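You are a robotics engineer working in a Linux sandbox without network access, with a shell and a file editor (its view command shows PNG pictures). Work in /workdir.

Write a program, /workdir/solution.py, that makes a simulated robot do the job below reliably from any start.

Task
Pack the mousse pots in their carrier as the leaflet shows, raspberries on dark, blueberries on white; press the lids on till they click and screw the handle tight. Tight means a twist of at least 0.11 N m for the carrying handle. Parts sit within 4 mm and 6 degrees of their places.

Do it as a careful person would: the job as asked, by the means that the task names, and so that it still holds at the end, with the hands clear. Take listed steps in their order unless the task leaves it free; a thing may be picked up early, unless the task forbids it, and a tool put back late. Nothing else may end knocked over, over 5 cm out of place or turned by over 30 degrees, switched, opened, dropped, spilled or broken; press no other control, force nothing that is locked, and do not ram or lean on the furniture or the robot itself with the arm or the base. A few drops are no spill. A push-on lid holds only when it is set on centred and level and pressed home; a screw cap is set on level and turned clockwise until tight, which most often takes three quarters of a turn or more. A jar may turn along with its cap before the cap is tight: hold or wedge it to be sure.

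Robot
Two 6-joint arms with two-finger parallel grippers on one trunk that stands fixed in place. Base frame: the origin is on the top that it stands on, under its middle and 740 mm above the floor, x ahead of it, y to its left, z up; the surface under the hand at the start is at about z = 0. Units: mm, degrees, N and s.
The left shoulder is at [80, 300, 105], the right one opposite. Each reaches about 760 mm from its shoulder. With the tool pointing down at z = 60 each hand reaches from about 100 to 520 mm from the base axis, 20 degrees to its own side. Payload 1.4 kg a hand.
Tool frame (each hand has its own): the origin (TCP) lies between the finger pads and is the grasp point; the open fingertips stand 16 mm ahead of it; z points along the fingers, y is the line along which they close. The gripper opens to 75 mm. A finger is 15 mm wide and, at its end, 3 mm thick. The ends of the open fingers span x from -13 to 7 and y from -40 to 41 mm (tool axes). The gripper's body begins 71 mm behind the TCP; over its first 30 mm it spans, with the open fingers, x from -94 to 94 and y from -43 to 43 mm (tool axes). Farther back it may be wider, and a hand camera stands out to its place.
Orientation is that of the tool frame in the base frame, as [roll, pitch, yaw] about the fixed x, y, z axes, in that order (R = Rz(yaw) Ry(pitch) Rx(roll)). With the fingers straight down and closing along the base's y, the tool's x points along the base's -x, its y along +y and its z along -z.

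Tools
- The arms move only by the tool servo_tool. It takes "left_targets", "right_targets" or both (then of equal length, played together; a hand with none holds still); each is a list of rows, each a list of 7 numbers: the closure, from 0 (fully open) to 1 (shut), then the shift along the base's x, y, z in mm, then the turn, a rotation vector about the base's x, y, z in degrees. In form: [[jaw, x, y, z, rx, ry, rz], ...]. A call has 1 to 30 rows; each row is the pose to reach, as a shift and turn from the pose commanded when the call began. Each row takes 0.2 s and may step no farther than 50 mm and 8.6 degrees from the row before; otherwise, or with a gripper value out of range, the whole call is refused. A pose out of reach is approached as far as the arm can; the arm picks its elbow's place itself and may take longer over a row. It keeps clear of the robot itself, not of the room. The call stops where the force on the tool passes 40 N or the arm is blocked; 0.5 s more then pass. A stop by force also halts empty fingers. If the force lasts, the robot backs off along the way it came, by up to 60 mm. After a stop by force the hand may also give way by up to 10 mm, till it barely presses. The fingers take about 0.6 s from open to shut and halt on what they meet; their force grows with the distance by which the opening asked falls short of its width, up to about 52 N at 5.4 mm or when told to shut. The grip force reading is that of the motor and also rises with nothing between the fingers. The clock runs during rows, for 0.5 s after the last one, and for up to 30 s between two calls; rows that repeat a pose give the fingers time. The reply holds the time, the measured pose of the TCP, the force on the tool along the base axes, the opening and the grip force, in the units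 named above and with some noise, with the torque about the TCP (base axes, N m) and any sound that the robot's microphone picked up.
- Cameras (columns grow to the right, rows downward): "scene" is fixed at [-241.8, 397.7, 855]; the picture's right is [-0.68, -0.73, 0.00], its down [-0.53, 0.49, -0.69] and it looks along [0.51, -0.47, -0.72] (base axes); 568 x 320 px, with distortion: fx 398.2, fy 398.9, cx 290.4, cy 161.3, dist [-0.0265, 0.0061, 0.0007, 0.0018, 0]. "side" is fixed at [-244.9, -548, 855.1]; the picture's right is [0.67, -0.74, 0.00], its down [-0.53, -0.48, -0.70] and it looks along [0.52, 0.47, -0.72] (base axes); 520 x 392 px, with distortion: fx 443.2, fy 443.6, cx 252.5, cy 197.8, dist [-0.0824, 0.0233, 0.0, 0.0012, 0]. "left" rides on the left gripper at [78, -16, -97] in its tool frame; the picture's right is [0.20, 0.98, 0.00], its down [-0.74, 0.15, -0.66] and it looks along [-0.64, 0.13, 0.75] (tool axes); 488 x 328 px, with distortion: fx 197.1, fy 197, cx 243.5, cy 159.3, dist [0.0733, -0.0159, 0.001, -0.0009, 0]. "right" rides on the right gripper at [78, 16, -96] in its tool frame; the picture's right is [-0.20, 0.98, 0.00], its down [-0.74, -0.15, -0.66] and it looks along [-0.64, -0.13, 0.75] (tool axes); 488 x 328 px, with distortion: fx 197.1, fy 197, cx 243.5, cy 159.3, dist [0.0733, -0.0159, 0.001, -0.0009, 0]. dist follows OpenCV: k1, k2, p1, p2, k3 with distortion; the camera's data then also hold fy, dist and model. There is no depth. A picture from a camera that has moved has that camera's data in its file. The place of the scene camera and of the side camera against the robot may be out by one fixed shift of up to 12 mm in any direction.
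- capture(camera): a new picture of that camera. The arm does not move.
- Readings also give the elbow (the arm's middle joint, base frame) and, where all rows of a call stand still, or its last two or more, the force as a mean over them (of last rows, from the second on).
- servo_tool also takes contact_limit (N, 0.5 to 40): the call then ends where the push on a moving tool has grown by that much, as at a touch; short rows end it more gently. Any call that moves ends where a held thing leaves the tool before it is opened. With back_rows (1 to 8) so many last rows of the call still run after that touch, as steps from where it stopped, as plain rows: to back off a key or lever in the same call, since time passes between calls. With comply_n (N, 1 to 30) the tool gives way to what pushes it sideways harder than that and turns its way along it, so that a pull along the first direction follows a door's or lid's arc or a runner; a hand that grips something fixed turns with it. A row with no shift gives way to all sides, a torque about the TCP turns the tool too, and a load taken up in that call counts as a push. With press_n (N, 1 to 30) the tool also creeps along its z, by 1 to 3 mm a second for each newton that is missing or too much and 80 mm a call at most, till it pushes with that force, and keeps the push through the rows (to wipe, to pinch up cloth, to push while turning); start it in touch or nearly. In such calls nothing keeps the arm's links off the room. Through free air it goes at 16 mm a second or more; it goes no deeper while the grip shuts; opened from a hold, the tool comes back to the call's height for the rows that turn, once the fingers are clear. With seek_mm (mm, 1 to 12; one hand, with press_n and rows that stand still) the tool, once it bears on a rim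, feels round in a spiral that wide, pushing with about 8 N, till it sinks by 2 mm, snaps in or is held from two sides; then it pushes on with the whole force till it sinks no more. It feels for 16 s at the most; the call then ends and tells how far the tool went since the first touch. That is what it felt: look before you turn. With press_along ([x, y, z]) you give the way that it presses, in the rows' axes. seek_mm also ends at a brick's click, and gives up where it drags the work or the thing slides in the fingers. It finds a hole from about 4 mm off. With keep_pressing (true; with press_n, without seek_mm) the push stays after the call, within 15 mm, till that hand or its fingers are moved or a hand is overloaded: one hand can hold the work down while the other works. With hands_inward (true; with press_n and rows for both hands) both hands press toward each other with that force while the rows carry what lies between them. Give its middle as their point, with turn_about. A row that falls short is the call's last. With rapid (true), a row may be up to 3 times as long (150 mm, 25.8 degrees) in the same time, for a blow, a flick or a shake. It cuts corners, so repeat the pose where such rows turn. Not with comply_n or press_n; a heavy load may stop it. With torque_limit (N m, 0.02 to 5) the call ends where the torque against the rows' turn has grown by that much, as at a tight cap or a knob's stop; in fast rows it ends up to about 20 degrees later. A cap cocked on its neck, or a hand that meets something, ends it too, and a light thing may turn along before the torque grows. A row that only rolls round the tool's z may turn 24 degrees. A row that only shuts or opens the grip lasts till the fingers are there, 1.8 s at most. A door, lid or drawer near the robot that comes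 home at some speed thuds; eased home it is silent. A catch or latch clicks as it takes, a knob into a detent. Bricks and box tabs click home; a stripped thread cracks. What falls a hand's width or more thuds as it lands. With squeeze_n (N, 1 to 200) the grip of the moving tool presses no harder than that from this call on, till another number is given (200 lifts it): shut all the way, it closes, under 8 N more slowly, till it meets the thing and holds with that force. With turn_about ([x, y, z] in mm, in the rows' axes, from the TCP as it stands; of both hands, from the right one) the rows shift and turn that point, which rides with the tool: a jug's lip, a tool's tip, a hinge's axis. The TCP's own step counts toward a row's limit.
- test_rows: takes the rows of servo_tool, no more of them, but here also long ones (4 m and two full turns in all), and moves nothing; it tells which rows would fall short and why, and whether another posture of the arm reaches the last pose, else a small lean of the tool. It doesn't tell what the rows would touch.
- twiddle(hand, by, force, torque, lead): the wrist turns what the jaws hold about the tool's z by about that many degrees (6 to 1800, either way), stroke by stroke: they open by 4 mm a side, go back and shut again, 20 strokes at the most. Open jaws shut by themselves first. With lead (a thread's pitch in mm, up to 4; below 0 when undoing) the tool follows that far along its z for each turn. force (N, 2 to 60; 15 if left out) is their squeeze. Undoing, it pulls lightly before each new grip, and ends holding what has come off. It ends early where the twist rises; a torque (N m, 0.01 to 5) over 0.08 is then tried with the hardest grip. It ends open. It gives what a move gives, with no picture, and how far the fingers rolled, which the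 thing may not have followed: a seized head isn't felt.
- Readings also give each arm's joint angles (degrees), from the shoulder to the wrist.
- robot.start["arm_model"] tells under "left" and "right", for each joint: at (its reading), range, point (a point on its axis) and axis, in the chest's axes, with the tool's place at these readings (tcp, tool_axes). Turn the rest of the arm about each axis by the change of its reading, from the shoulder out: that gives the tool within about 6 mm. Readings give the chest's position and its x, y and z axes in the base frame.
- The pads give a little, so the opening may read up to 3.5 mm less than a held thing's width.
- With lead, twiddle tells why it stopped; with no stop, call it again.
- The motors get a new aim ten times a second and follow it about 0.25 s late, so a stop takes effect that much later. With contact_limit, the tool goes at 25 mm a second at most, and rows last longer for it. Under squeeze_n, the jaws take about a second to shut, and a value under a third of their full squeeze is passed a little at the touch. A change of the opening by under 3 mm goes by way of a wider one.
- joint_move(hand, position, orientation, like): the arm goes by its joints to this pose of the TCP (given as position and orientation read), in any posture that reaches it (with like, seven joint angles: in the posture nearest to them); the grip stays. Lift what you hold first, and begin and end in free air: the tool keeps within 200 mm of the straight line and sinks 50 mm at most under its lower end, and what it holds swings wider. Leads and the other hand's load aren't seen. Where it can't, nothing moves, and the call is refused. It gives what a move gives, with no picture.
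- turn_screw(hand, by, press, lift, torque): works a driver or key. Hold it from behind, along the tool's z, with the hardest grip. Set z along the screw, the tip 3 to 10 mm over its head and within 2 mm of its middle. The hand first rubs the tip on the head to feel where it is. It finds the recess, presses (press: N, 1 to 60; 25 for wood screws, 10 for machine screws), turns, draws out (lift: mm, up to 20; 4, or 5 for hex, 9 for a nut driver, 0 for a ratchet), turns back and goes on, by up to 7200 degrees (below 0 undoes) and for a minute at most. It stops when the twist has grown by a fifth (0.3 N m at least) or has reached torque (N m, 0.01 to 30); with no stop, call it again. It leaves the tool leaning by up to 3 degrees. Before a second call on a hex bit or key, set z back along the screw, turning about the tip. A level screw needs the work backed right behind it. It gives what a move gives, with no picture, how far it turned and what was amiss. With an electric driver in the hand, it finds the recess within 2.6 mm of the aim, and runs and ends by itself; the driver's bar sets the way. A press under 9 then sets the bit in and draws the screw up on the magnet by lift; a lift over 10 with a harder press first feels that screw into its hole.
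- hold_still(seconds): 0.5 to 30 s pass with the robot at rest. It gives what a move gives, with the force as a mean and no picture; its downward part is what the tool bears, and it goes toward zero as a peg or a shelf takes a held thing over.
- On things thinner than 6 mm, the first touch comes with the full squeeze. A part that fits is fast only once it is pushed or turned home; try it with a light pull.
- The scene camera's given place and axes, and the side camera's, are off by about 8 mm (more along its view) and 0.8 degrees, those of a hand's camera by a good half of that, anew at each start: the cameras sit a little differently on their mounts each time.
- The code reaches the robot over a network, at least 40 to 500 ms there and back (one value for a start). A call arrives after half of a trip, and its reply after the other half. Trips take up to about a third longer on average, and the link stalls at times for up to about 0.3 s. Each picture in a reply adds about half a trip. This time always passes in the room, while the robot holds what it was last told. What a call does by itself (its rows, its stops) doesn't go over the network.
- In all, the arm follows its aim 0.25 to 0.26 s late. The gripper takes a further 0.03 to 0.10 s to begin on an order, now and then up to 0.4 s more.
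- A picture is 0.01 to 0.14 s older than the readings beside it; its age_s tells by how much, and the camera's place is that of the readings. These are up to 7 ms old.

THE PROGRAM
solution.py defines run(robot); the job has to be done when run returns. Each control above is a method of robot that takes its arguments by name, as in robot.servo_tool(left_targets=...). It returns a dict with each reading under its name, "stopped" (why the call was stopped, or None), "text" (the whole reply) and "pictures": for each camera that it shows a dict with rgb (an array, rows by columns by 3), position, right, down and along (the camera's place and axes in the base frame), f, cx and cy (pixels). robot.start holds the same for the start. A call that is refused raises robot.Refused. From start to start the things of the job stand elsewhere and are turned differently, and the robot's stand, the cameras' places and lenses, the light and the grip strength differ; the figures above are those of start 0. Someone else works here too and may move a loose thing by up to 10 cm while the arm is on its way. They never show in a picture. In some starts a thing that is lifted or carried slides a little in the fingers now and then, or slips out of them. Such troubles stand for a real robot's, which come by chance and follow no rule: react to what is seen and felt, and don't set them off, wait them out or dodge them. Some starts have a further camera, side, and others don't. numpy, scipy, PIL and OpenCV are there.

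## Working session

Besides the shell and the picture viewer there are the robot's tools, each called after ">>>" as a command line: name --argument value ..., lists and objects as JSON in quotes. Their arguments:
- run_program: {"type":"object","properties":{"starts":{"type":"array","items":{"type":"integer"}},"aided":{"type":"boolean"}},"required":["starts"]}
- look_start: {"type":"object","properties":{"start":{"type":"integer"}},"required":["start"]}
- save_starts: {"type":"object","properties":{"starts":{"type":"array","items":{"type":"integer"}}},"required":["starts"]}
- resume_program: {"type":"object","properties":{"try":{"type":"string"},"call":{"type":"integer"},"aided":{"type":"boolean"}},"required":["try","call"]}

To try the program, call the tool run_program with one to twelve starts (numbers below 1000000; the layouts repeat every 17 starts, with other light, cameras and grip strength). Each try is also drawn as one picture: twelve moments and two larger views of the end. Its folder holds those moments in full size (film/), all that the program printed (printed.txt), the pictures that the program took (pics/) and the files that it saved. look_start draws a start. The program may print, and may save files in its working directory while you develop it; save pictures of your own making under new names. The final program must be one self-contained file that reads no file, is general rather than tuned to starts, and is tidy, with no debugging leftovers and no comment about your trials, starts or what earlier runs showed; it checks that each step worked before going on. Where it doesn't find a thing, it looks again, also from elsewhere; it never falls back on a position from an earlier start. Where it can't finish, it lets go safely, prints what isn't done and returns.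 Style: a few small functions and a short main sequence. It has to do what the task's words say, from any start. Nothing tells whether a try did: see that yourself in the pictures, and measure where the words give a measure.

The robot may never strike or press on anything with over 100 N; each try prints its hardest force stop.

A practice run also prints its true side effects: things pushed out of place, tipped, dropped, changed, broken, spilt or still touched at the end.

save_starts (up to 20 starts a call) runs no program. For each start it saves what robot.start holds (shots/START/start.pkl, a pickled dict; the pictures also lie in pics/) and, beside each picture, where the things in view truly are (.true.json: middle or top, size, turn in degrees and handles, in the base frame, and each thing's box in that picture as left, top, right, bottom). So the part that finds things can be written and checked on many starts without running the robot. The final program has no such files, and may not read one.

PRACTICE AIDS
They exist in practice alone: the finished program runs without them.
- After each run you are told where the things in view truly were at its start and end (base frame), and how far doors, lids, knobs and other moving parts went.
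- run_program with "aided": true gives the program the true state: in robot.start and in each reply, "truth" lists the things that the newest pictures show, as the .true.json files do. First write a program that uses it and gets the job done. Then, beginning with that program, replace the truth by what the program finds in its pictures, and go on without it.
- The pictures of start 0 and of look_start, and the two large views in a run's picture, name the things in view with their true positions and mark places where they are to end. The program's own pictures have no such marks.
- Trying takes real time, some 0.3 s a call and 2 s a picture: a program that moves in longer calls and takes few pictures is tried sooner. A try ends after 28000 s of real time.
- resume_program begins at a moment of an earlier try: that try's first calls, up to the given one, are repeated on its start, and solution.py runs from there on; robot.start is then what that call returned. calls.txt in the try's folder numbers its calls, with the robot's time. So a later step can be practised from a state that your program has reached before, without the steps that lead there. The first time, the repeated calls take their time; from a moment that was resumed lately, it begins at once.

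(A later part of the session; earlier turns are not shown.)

>>> run_program --starts '[53,55,57,60,62,65,66]' --aided true

```text
start 53: the program ran to its end; ended at 2229 s after 1588 calls; force stops 0; side effects: none; picture: runs/028_start53/film.png
truly, at the start (base frame, mm): pot carrier middle [235.0, -225.0, 33.0], turned 171.0 degrees; dark mousse pot middle [317.0, 129.0, 44.0], turned 83.0 degrees; raspberry middle [215.0, 31.0, 25.0], turned -115.0 degrees; white mousse pot middle [436.0, 299.0, 44.0], turned -44.0 degrees; blueberry middle [317.0, 258.0, 24.0], turned 3.0 degrees; white mousse pot middle [169.0, 257.0, 35.0], turned 38.0 degrees; blueberry middle [279.0, 345.0, 9.0], turned 45.0 degrees; dark mousse pot middle [141.0, 164.0, 26.0], turned 104.0 degrees; raspberry middle [494.0, -26.0, 25.0], turned 139.0 degrees; dome lid middle [203.0, -73.0, 31.0], turned 107.0 degrees; dome lid middle [346.0, -428.0, 31.0], turned 173.0 degrees; dome lid middle [487.0, -105.0, 31.0], turned 145.0 degrees; dome lid middle [239.0, -396.0, 31.0], turned -159.0 degrees; carrying handle middle [453.0, -223.0, 72.0], turned -17.0 degrees; maple board middle [358.0, -70.0, 8.0], turned -90.0 degrees; mousse pot leaflet middle [642.0, -60.0, 133.0], turned -90.0 degrees
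truly, at the end (base frame, mm): pot carrier middle [234.0, -224.0, 33.0], turned 166.0 degrees; dark mousse pot middle [198.0, -164.0, 52.0], turned 35.0 degrees; raspberry middle [200.0, -164.0, 83.0], turned -75.0 degrees; white mousse pot middle [174.0, -259.0, 52.0], turned -166.0 degrees; blueberry middle [291.0, -187.0, 82.0], turned -90.0 degrees; white mousse pot middle [293.0, -187.0, 52.0], turned -138.0 degrees; blueberry middle [174.0, -259.0, 82.0], turned -11.0 degrees; dark mousse pot middle [270.0, -283.0, 52.0], turned 178.0 degrees; raspberry middle [270.0, -282.0, 83.0], turned 102.0 degrees; dome lid middle [270.0, -283.0, 89.0], turned 49.0 degrees; dome lid middle [174.0, -259.0, 89.0], turned -173.0 degrees; dome lid middle [198.0, -164.0, 89.0], turned 154.0 degrees; dome lid middle [293.0, -187.0, 89.0], turned -102.0 degrees; carrying handle middle [234.0, -224.0, 96.0], turned -10.0 degrees
5 what looked like a raspberry is none.
8 the blueberry sits off its place.
14 DONE

start 55: the program ran to its end; ended at 2008 s after 1332 calls; force stops 0; side effects: none; picture: runs/028_start55/film.png
truly, at the start (base frame, mm): pot carrier middle [409.0, -57.0, 33.0], turned -101.0 degrees; dark mousse pot middle [486.0, -212.0, 44.0], turned -176.0 degrees; raspberry middle [263.0, 19.0, 25.0], turned 86.0 degrees; white mousse pot middle [467.0, 120.0, 44.0], turned 113.0 degrees; blueberry middle [494.0, 210.0, 24.0], turned -177.0 degrees; white mousse pot middle [379.0, 287.0, 44.0], turned 130.0 degrees; blueberry middle [197.0, 164.0, 24.0], turned -97.0 degrees; dark mousse pot middle [289.0, 99.0, 44.0], turned 29.0 degrees; raspberry middle [273.0, -101.0, 25.0], turned -63.0 degrees; dome lid middle [267.0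, -323.0, 31.0], turned 30.0 degrees; dome lid middle [558.0, -337.0, 16.0], turned -2.0 degrees; dome lid middle [242.0, -408.0, 31.0], turned 29.0 degrees; dome lid middle [195.0, -69.0, 31.0], turned -143.0 degrees; carrying handle middle [475.0, -383.0, 72.0], turned 119.0 degrees; maple board middle [353.0, -60.0, 8.0], turned -90.0 degrees; mousse pot leaflet middle [633.0, -23.0, 133.0], turned -91.0 degrees
truly, at the end (base frame, mm): pot carrier middle [408.0, -58.0, 33.0], turned -101.0 degrees; dark mousse pot middle [351.0, -96.0, 52.0], turned -151.0 degrees; raspberry middle [351.0, -95.0, 83.0], turned 55.0 degrees; white mousse pot middle [448.0, -116.0, 52.0], turned 113.0 degrees; blueberry middle [368.0, 0.0, 82.0], turned 142.0 degrees; white mousse pot middle [369.0, -1.0, 52.0], turned 95.0 degrees; blueberry middle [449.0, -116.0, 82.0], turned -138.0 degrees; dark mousse pot middle [465.0, -19.0, 52.0], turned 0.0 degrees; raspberry middle [467.0, -19.0, 83.0], turned -93.0 degrees; dome lid middle [351.0, -96.0, 89.0], turned 75.0 degrees; dome lid middle [369.0, -1.0, 89.0], turned 46.0 degrees; dome lid middle [448.0, -116.0, 89.0], turned 76.0 degrees; dome lid middle [465.0, -19.0, 89.0], turned -166.0 degrees; carrying handle middle [428.0, 9.0, 47.0], turned 161.0 degrees
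5 the raspberry sits off its place.
7 the blueberry sits off its place.
13 the carrier is not where it was.
13 the carrier is not where it was.
13 what looked like a handle is none.
13 the carrier can't be found.
13 what looked like a handle is none.
13 what looked like a handle is none.
13 the carrier can't be found.
13 Stopped: a handle could not be packed. Not done: handle, tightening the handle.

start 57: the program ran to its end; ended at 2049 s after 1406 calls; force stops 0; side effects: none; picture: runs/028_start57/film.png
truly, at the start (base frame, mm): pot carrier middle [333.0, 40.0, 33.0], turned -90.0 degrees; dark mousse pot middle [311.0, 439.0, 35.0], turned -8.0 degrees; raspberry middle [452.0, 246.0, 25.0], turned -174.0 degrees; white mousse pot middle [304.0, 335.0, 44.0], turned 89.0 degrees; blueberry middle [178.0, 150.0, 10.0], turned 67.0 degrees; white mousse pot middle [206.0, 252.0, 44.0], turned -91.0 degrees; blueberry middle [297.0, 263.0, 24.0], turned -16.0 degrees; dark mousse pot middle [167.0, 37.0, 29.0], turned 3.0 degrees; raspberry middle [470.0, 180.0, 25.0], turned 90.0 degrees; dome lid middle [494.0, -221.0, 31.0], turned -159.0 degrees; dome lid middle [175.0, -203.0, 25.0], turned 79.0 degrees; dome lid middle [281.0, -309.0, 31.0], turned 149.0 degrees; dome lid middle [395.0, -281.0, 31.0], turned 162.0 degrees; carrying handle middle [505.0, -15.0, 72.0], turned 156.0 degrees; maple board middle [353.0, 40.0, 8.0], turned -90.0 degrees; mousse pot leaflet middle [652.0, 35.0, 133.0], turned -90.0 degrees
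truly, at the end (base frame, mm): pot carrier middle [333.0, 40.0, 33.0], turned -90.0 degrees; dark mousse pot middle [283.0, -8.0, 52.0], turned -112.0 degrees; raspberry middle [380.0, 89.0, 83.0], turned 165.0 degrees; white mousse pot middle [381.0, -9.0, 52.0], turned 46.0 degrees; blueberry middle [379.0, -9.0, 82.0], turned -45.0 degrees; white mousse pot middle [283.0, 89.0, 52.0], turned -132.0 degrees; blueberry middle [284.0, 89.0, 82.0], turned -47.0 degrees; dark mousse pot middle [381.0, 90.0, 52.0], turned 78.0 degrees; raspberry middle [283.0, -9.0, 83.0], turned 58.0 degrees; dome lid middle [283.0, 89.0, 90.0], turned -107.0 degrees; dome lid middle [381.0, -9.0, 89.0], turned 151.0 degrees; dome lid middle [283.0, -8.0, 89.0], turned -160.0 degrees; dome lid middle [381.0, 90.0, 90.0], turned -149.0 degrees; carrying handle middle [550.0, -15.0, 59.0], turned 141.0 degrees
1 the dark pot slipped out of the fingers.
11 the lid is no longer where it was.
13 the handle doesn't go into its place.
13 the handle slipped out of the fingers.
13 there is no way to grip the handle.
13 there is no way to grip the handle.
13 there is no way to grip the handle.
13 there is no way to grip the handle.
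13 there is no way to grip the handle.
13 Stopped: a handle could not be packed. Not done: handle, tightening the handle.

start 60: the program ran to its end; ended at 3006 s after 2232 calls; force stops 0; side effects: none; picture: runs/028_start60/film.png
truly, at the start (base frame, mm): pot carrier middle [306.0, 5.0, 33.0], turned -180.0 degrees; dark mousse pot middle [336.0, 189.0, 44.0], turned -40.0 degrees; raspberry middle [177.0, 111.0, 10.0], turned 102.0 degrees; white mousse pot middle [130.0, 192.0, 26.0], turned -87.0 degrees; white mousse pot middle [372.0, 393.0, 44.0], turned -17.0 degrees; blueberry middle [166.0, 357.0, 9.0], turned 54.0 degrees; dark mousse pot middle [290.0, 337.0, 44.0], turned 119.0 degrees; raspberry middle [182.0, 305.0, 10.0], turned 121.0 degrees; dome lid middle [471.0, -122.0, 31.0], turned 152.0 degrees; dome lid middle [482.0, 28.0, 31.0], turned 79.0 degrees; dome lid middle [407.0, -319.0, 31.0], turned 83.0 degrees; dome lid middle [238.0, -130.0, 31.0], turned 103.0 degrees; carrying handle middle [479.0, -276.0, 72.0], turned 66.0 degrees; maple board middle [353.0, 40.0, 8.0], turned -90.0 degrees; mousse pot leaflet middle [636.0, 52.0, 133.0], turned -92.0 degrees
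truly, at the end (base frame, mm): pot carrier middle [306.0, 5.0, 33.0], turned -180.0 degrees; dark mousse pot middle [355.0, -45.0, 52.0], turned -88.0 degrees; raspberry middle [356.0, -45.0, 83.0], turned 44.0 degrees; white mousse pot middle [257.0, -45.0, 52.0], turned 88.0 degrees; blueberry middle [255.0, -46.0, 82.0], turned -180.0 degrees; white mousse pot middle [354.0, 54.0, 52.0], turned -75.0 degrees; blueberry middle [355.0, 52.0, 82.0], turned 21.0 degrees; dark mousse pot middle [256.0, 54.0, 52.0], turned 62.0 degrees; raspberry middle [255.0, 54.0, 83.0], turned -165.0 degrees; dome lid middle [355.0, -45.0, 89.0], turned 172.0 degrees; dome lid middle [354.0, 55.0, 90.0], turned 89.0 degrees; dome lid middle [257.0, -45.0, 89.0], turned 124.0 degrees; dome lid middle [256.0, 54.0, 89.0], turned 104.0 degrees; carrying handle middle [306.0, 5.0, 100.0], turned 118.0 degrees
1 the dark pot is no longer where it was.
5 the raspberry sits off its place.
5 the raspberry sits off its place.
6 the raspberry sits off its place.
6 the raspberry sits off its place.
14 the carrier is not where it was.
14 the carrier is not where it was.
14 Stopped: the carrier is not where it was. Not done: tightening the handle.

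start 62: the program ran to its end; ended at 1877 s after 1274 calls; force stops 0; side effects: none; picture: runs/028_start62/film.png
truly, at the start (base frame, mm): pot carrier middle [214.0, -72.0, 33.0], turned 153.0 degrees; dark mousse pot middle [353.0, 129.0, 44.0], turned 134.0 degrees; raspberry middle [500.0, 140.0, 25.0], turned -105.0 degrees; white mousse pot middle [444.0, 49.0, 44.0], turned 52.0 degrees; blueberry middle [361.0, 29.0, 24.0], turned -77.0 degrees; white mousse pot middle [385.0, 304.0, 44.0], turned -62.0 degrees; blueberry middle [264.0, 335.0, 9.0], turned -111.0 degrees; dark mousse pot middle [392.0, -41.0, 44.0], turned -150.0 degrees; raspberry middle [146.0, 120.0, 10.0], turned -90.0 degrees; dome lid middle [259.0, -405.0, 31.0], turned -37.0 degrees; dome lid middle [473.0, -216.0, 31.0], turned 42.0 degrees; dome lid middle [379.0, -260.0, 31.0], turned -135.0 degrees; dome lid middle [492.0, -125.0, 31.0], turned 148.0 degrees; carrying handle middle [335.0, -365.0, 31.0], turned -152.0 degrees; maple board middle [353.0, -60.0, 8.0], turned -90.0 degrees; mousse pot leaflet middle [640.0, -60.0, 133.0], turned -90.0 degrees
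truly, at the end (base frame, mm): pot carrier middle [214.0, -73.0, 33.0], turned 152.0 degrees; dark mousse pot middle [192.0, -7.0, 52.0], turned 95.0 degrees; raspberry middle [232.0, -141.0, 83.0], turned -153.0 degrees; white mousse pot middle [279.0, -53.0, 52.0], turned 31.0 degrees; blueberry middle [145.0, -96.0, 82.0], turned -105.0 degrees; white mousse pot middle [147.0, -95.0, 52.0], turned -138.0 degrees; blueberry middle [275.0, -54.0, 82.0], turned 140.0 degrees; dark mousse pot middle [233.0, -140.0, 52.0], turned -152.0 degrees; raspberry middle [192.0, -7.0, 83.0], turned 167.0 degrees; dome lid middle [147.0, -95.0, 89.0], turned 45.0 degrees; dome lid middle [279.0, -53.0, 89.0], turned 75.0 degrees; dome lid middle [192.0, -7.0, 89.0], turned -74.0 degrees; dome lid middle [233.0, -140.0, 89.0], turned 174.0 degrees; carrying handle middle [214.0, -73.0, 96.0], turned -137.0 degrees
13 the handle doesn't go into its place.
13 the handle sits off its place.
14 DONE

start 65: the program ran to its end; ended at 1522 s after 1215 calls; force stops 0; side effects: none; picture: runs/028_start65/film.png
truly, at the start (base frame, mm): pot carrier middle [276.0, -62.0, 33.0], turned 173.0 degrees; dark mousse pot middle [488.0, 118.0, 44.0], turned -174.0 degrees; raspberry middle [323.0, 208.0, 25.0], turned 178.0 degrees; white mousse pot middle [336.0, 272.0, 44.0], turned -97.0 degrees; blueberry middle [521.0, 180.0, 10.0], turned 5.0 degrees; white mousse pot middle [121.0, 97.0, 26.0], turned 92.0 degrees; blueberry middle [274.0, 157.0, 24.0], turned -46.0 degrees; dark mousse pot middle [201.0, 236.0, 44.0], turned -77.0 degrees; raspberry middle [410.0, 194.0, 25.0], turned 30.0 degrees; dome lid middle [460.0, -73.0, 31.0], turned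 -71.0 degrees; dome lid middle [391.0, -327.0, 31.0], turned -119.0 degrees; dome lid middle [478.0, -166.0, 31.0], turned 75.0 degrees; dome lid middle [263.0, -234.0, 31.0], turned -51.0 degrees; carrying handle middle [186.0, -214.0, 72.0], turned -61.0 degrees; maple board middle [342.0, -77.0, 8.0], turned -92.0 degrees; mousse pot leaflet middle [650.0, -76.0, 133.0], turned -89.0 degrees
truly, at the end (base frame, mm): pot carrier middle [275.0, -62.0, 33.0], turned 173.0 degrees; dark mousse pot middle [318.0, -115.0, 52.0], turned 156.0 degrees; raspberry middle [317.0, -116.0, 83.0], turned 141.0 degrees; white mousse pot middle [220.0, -105.0, 52.0], turned -156.0 degrees; blueberry middle [328.0, -19.0, 82.0], turned -18.0 degrees; white mousse pot middle [329.0, -20.0, 52.0], turned -172.0 degrees; blueberry middle [220.0, -105.0, 82.0], turned -73.0 degrees; dark mousse pot middle [232.0, -7.0, 52.0], turned -135.0 degrees; raspberry middle [233.0, -7.0, 83.0], turned -20.0 degrees; dome lid middle [220.0, -105.0, 89.0], turned -69.0 degrees; dome lid middle [232.0, -7.0, 89.0], turned -46.0 degrees; dome lid middle [329.0, -20.0, 89.0], turned 97.0 degrees; dome lid middle [318.0, -115.0, 89.0], turned -41.0 degrees; carrying handle middle [275.0, -62.0, 96.0], turned -51.0 degrees
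14 DONE

start 66: the program ran to its end; ended at 1894 s after 1170 calls; force stops 0; side effects: none; picture: runs/028_start66/film.png
truly, at the start (base frame, mm): pot carrier middle [333.0, 39.0, 33.0], turned -90.0 degrees; dark mousse pot middle [214.0, 440.0, 35.0], turned 72.0 degrees; raspberry middle [498.0, 144.0, 25.0], turned 170.0 degrees; white mousse pot middle [168.0, 228.0, 29.0], turned 0.0 degrees; blueberry middle [370.0, 190.0, 24.0], turned -127.0 degrees; white mousse pot middle [385.0, 395.0, 44.0], turned -103.0 degrees; blueberry middle [529.0, 279.0, 9.0], turned -148.0 degrees; dark mousse pot middle [158.0, 315.0, 29.0], turned 70.0 degrees; raspberry middle [313.0, 443.0, 10.0], turned 118.0 degrees; dome lid middle [415.0, -304.0, 31.0], turned -161.0 degrees; dome lid middle [349.0, -181.0, 31.0], turned -166.0 degrees; dome lid middle [196.0, 60.0, 31.0], turned 91.0 degrees; dome lid middle [502.0, -268.0, 31.0], turned 18.0 degrees; carrying handle middle [165.0, -120.0, 57.0], turned 27.0 degrees; maple board middle [353.0, 39.0, 8.0], turned -90.0 degrees; mousse pot leaflet middle [630.0, 34.0, 133.0], turned -90.0 degrees
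truly, at the end (base frame, mm): pot carrier middle [332.0, 41.0, 33.0], turned -90.0 degrees; dark mousse pot middle [380.0, 89.0, 52.0], turned -25.0 degrees; raspberry middle [281.0, -6.0, 83.0], turned 130.0 degrees; white mousse pot middle [381.0, -9.0, 52.0], turned -39.0 degrees; blueberry middle [283.0, 89.0, 82.0], turned -147.0 degrees; white mousse pot middle [283.0, 90.0, 52.0], turned -178.0 degrees; blueberry middle [381.0, -9.0, 82.0], turned -177.0 degrees; dark mousse pot middle [282.0, -8.0, 52.0], turned -99.0 degrees; raspberry middle [381.0, 89.0, 83.0], turned 47.0 degrees; dome lid middle [381.0, -9.0, 89.0], turned -123.0 degrees; dome lid middle [282.0, -8.0, 89.0], turned -126.0 degrees; dome lid middle [380.0, 89.0, 89.0], turned 114.0 degrees; dome lid middle [283.0, 90.0, 89.0], turned 49.0 degrees; carrying handle middle [332.0, 41.0, 96.0], turned 59.0 degrees
2 the dark pot is no longer where it was.
3 what looked like a white pot is none.
14 DONE
```

```bash
cd /workdir; for s in 55 57 62; do echo == $s; HIDE=" round " W=150 ./lg 028_start$s 13 | head -$([ $s = 55 ] && echo 32 || echo 24); done; echo == 60;  HIDE="zzz" ./lg 028_start60 13 14 | grep "carrier\|off"
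```

```text
== 55
STEP handle [0. 0.] 994
 v150 seen [ 475. -384.1 72.3] T0.0 s0.85 | err [ 0. -1.1 0.3] T0
 plan right cost 1.1 lean 30 room 22 inset 0,0 goal [409. -56. 43.] tip 0 n 5 [-11. 18. 88. 48. 0. -1.] [34. 18. 81. 54. 2. -2.]
 v151 hover [ 474.8 -383.5 72.5] T0.0 s0.78 | err [-0.2 -0.5 0.5] T0
 #1009 t1347 entry [ 0.1 0.3 -0.8 0. 0.1 0.1] F [1.7, -0.1, 0.4] w 56.5 clicked
 #1012 t1352 grip [ 0.4 -0.1 -1.2 0.2 -0.3 -0.1] F [0.9, -0.1, 0.3] w 34.6 clicked
 v152 gripped [ 474.8 -383.6 72.5] T0.0 s0.78 | err [-0.2 -0.6 0.5] T0
 v154 held 0.75/0.74 [0.1 0.8 0.3 0.1 0.5 0. ] [407.5 -56.8 148.1] T0.4 s0.78 | err [-1.5 0.2 0.1] T1
 carrier s0.30 [ 0.3 -0.2 0.3 0.6] | err [0.8 0.5 0.3]
 local s0.00 [409.76 -56.49 43.26] 
 #1025 t1367 entry [-0.3 0.1 0.3 0.2 0. -0.1] F [1.6, 0.2, -0.6] w 34.6 
 #1026 t1369 lip [-1.4 -0.2 0.4 -0.2 -0.1 0.1] F [1.2, 0.4, -0.8] w 34.6 
 #1027 t1370 down [-1.2 -0.3 0.2 -0.1 -0.1 0. ] F [0.8, 0.7, 4.5] w 34.6 
 v155 seat [409.1 -57.5 100.2] T0.0 s0.64 | err [ 0.1 -0.5 0.2] T0
 carrier s0.25 [-0.3 -1.6 0.7 -0.6] | err [ 0.5 -1.1 0.7]
Trying again: the carrier is not where it was.
 carrier s0.43 [ 1.2 -1.3 0.2 -0.6] | err [ 2. -0.8 0.2]
 v157 seen [413. -58.8 96.3] T0.0 s0.79 | err [ 4. -1.8 -3.7] T0
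 plan right cost 1.0 lean 30 room 22 inset 0,0 goal [411. -58. 43.] tip 0 n 5 [ 32. 19. 80. 55. 7. -12.] [33. 18. 80. 54. 2. -2.]
 v158 hover [411.1 -55.5 96.6] T0.0 s0.64 | err [ 2.1 1.5 -3.4] T0
 #1049 t1393 entry [-0.3 -0.3 0. 0.1 -0.1 -0.2] F [0.8, -0.1, -0.7] w 57.0 
 #1052 t1398 grip [-0.8 -0.1 -0.6 0.1 -0.1 -0.1] F [-0.1, -0.7, -0.7] w 34.4 
 v159 gripped [410.7 -55.2 96.6] T0.0 s0.64 | err [ 1.7 1.8 -3.4] T0
 v161 held 0.73/0.70 [-0.4 0.4 2.6 -0. -0.2 0. ] [408.2 -58.5 146.8] T0.4 s0.64 | err [ 0.2 1.5 -0.2] T2
 carrier s0.29 [-1.9 -0.1 0.2 1.1] | err [1.1 0.1 0.2]
 local s0.00 [409.14 -57.87 43.18] 
 #1066 t1411 entry [-0.5 0.3 -0.5 0.1 0.1 0. ] F [-1.2, 1.0, -1.0] w 34.4 
 #1068 t1413 MISS [ 1.2 1.3 7.9 0.4 -0.6 0. ] F [-1.0, -1.4, -1.4] w 34.4 
 v162 held 0.75/0.74 [-0.4 -0. 0.3 -0.1 -0.2 -0. ] [409.1 -57.3 148.8] T0.9 s0.64 | err [ 1.1 0.7 -0.2] T2
 carrier s0.28 [ 1.1 -0.6 0.3 -0.1] | err [ 2.2 -0.4 0.3]
Trying again: the carrier is not where it was.
 #1074 t1419 entry [ 0.2 -0.3 0.7 -0. -0. -0. ] F [1.4, 1.4, 1.3] w 34.4 
== 57
STEP handle [0. 0.] 1027
 v151 seen [507.2 -16.2 72.4] T0.0 s0.86 | err [ 2.2 -1.2 0.4] T0
 plan right cost 2.5 lean 40 room 22 inset 0,0 goal [333. 44. 43.] tip 0 n 5 [33. 32. 71. 39. -3. 4.] [51. 10. 94. 37. -1. 2.]
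 v152 hover [506.3 -17.1 72.7] T0.0 s0.74 | err [ 1.3 -2.1 0.7] T0
 #1045 t1488 entry [ 0.5 0.2 0.5 0.1 -0.2 -0. ] F [-0.1, 0.5, -0.8] w 57.0 clicked
 #1052 t1497 grip [ 0.3 1.1 -1.5 0.1 0.3 0.3] F [0.1, 0.7, 1.0] w 34.6 clicked
 v153 gripped [506. -16.4 72.7] T0.0 s0.74 | err [ 1. -1.4 0.7] T0
 v155 held 0.70/0.70 [ 0.3 -0. -0. -0. -0.4 0. ] [333.3 41.2 143.2] T0.4 s0.74 | err [0.3 0.2 1.2] T1
 carrier s0.32 [ 0.7 -1.7 0.4 0.3] | err [1.1 2. 0.4]
 local s0.00 [334.13 42.04 43.39] 
 #1066 t1512 entry [-0. 0.2 0.7 0.2 -0. -0.1] F [-0.5, -1.0, 0.0] w 34.6 
 #1068 t1514 MISS [ 0.7 2.2 8.5 0.4 -0.4 0. ] F [0.4, -2.1, -1.2] w 34.6 
 v156 held 0.72/0.67 [0.1 0.1 0.2 0. 0.9 0. ] [334.5 43.2 146.8] T0.4 s0.74 | err [0.5 0.2 0.8] T0
 carrier s0.40 [ 2.5 -1.5 0.1 2. ] | err [3.7 0.5 0.1]
 local s0.00 [336.66 40.53 43.09] 
 #1075 t1522 entry [ 0.3 0.1 -0.1 -0. -0.1 -0. ] F [0.8, 0.7, -0.7] w 34.6 
 #1077 t1524 MISS [ 1.6 2.7 8.8 0.9 -0.7 0.3] F [0.4, -0.3, -0.3] w 34.6 
 v157 held 0.77/0.74 [0.1 0.3 0.1 0. 0.6 0. ] [337.7 40.3 146.6] T0.3 s0.74 | err [ 0.7 -0.7 0.6] T0
 carrier s0.40 [ 0.7 -0.6 0. -0.2] | err [ 4.4 -0. 0. ]
 local s0.00 [337.4 39.96 43.02] 
 #1086 t1534 entry [ 1. 0.4 0.2 0. -0.3 0.3] F [-0.5, 0.9, 0.1] w 34.6 
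 #1088 t1536 MISS [ 1.8 1.8 9. 0.6 -0.5 -0.1] F [0.0, -0.6, 0.1] w 34.6 
 v158 held 0.78/0.77 [-0.1 -0.3 0.4 -0.1 0.3 -0. ] [337.8 39.9 143.9] T0.2 s0.74 | err [-0.2 -0.1 0.9] T0
 carrier s0.39 [-1.2 1.3 0. 0.2] | err [3.2 1.3 0. ]
== 62
STEP handle [0. 0.] 858
 v132 seen [ 334.7 -364.3 32.2] T88.0 s0.67 | err [-0.3 0.7 1.2] T87
 plan right cost 9.7 lean 70 room 22 inset 0,0 goal [214. -69. 43.] tip 0 n 88 [-30. 35. 86. 75. 18. 19.] [ 37. -45. 153. 9. 35. -16.]
 v133 hover [ 333.8 -364.9 32.3] T88.0 s0.79 | err [-1.2 0.1 1.3] T87
 #904 t1345 entry [ 0.4 -0.3 -0.4 0. 0. -0.1] F [0.1, 0.3, -0.8] w 56.1 clicked
 #907 t1350 PUSH [-0.1 -0.9 1.3 -0.4 -0.3 -0.1] F [1.7, -1.7, 5.6] w 55.8 clicked
 #909 t1353 grip [ 0.3 -1.4 2.1 -0. 0.2 -0.1] F [-0.5, 0.3, 0.7] w 34.0 clicked
 v134 gripped [ 333.6 -365. 32.3] T88.0 s0.79 | err [-0.4 0. 1.3] T87
 v136 held 0.71/0.69 [-0.4 -0.2 -0.4 0.1 -0.5 -0. ] [214.1 -68.2 144.3] T0.5 s0.79 | err [1.1 0.8 1.3] T2
 carrier s0.45 [3.2 3.4 0.5 1. ] | err [3. 6.4 0.5]
 local s0.00 [216.99 -65.58 43.5 ] 
 #924 t1375 entry [-0.5 -0.1 -0.5 -0. 0. -0.1] F [-0.3, -0.7, -0.2] w 34.0 
 #926 t1378 MISS [ 4.7 5.3 9.5 1.1 -1.4 0.3] F [0.1, 0.4, 0.8] w 34.0 
 v137 held 0.71/0.70 [-1.2 -0.3 -0.3 -0. -2.9 0. ] [218.7 -64.3 143. ] T2.8 s0.79 | err [1.7 1.7 1. ] T1
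 carrier s0.44 [-0.3 -0.3 0.4 -0.1] | err [2.7 6.1 0.4]
 local s0.00 [216.72 -65.87 43.42] 
 #935 t1388 entry [ 2.1 -0. 1.8 0.1 -0.7 0.1] F [0.2, -0.2, -0.6] w 34.0 
 #937 t1391 MISS [ 1.3 2.6 7.5 0.7 -0.6 -0.2] F [0.2, -0.7, -0.2] w 34.0 
 v138 held 0.71/0.69 [1. 0.4 0.4 0.2 8.5 0. ] [215.5 -70.8 143.8] T8.6 s0.79 | err [-0.5 -1.8 1.8] T4
 carrier s0.35 [ 1.6 -0. 0.3 1. ] | err [4.3 6.1 0.3]
 local s0.00 [218.34 -65.89 43.34] 
 #943 t1398 entry [ 0.3 0.2 0.7 0.1 -0.3 0.2] F [0.7, -0.6, -0.4] w 34.0 
 #945 t1400 MISS [ 3.7 3.7 7.3 0.9 -0.9 0. ] F [0.8, -0.3, 0.3] w 34.0 
 v139 held 0.76/0.73 [-0.8 -0.8 -0.2 -0.1 -8.1 0. ] [221.1 -60.1 147.1] T8.7 s0.79 | err [1.1 3.9 1.1] T5
== 60
 carrier s0.46 [-0.1 0.5 0.4 0. ] | err [-0.2 -0.3 0.4]
 carrier s0.48 [ 0.4 -1.1 0.4 0.1] | err [ 0.1 -1.4 0.4]
 off 0.9 true [0. 0.] z100.0 T0
 carrier s0.26 [-0.4 0.8 0.5 -0.5] | err [-0.3 -0.6 0.5]
Trying again: the carrier is not where it was.
 carrier s0.26 [-0.4 0.8 0.4 -0.5] | err [-0.2 -0.6 0.4]
Trying again: the carrier is not where it was.
 carrier s0.26 [-0.4 0.8 0.4 -0.5] | err [-0.2 -0.6 0.4]
Stopped: the carrier is not where it was. Not done: tightening the handle.
```

```bash
cd /workdir && wc -l n/*.py && cat mk
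```

```text
  112 n/a_geo.py
  194 n/b_vis.py
  269 n/c_arm.py
  297 n/f_see.py
   80 n/g_cal.py
  117 n/h_plan.py
  340 n/i_do.py
   65 n/x_aid.py
 1474 total
#!/bin/sh
cat n/[a-w]_*.py n/x_aid.py ${1:+n/exp/$1.py} | grep -v "print('cal'" | sed "s/print('calib', x.round(1), /print('calib', [len(s) for s in sights.values()], /" > solution.py
python3 -c "exec(open('solution.py').read())"
```

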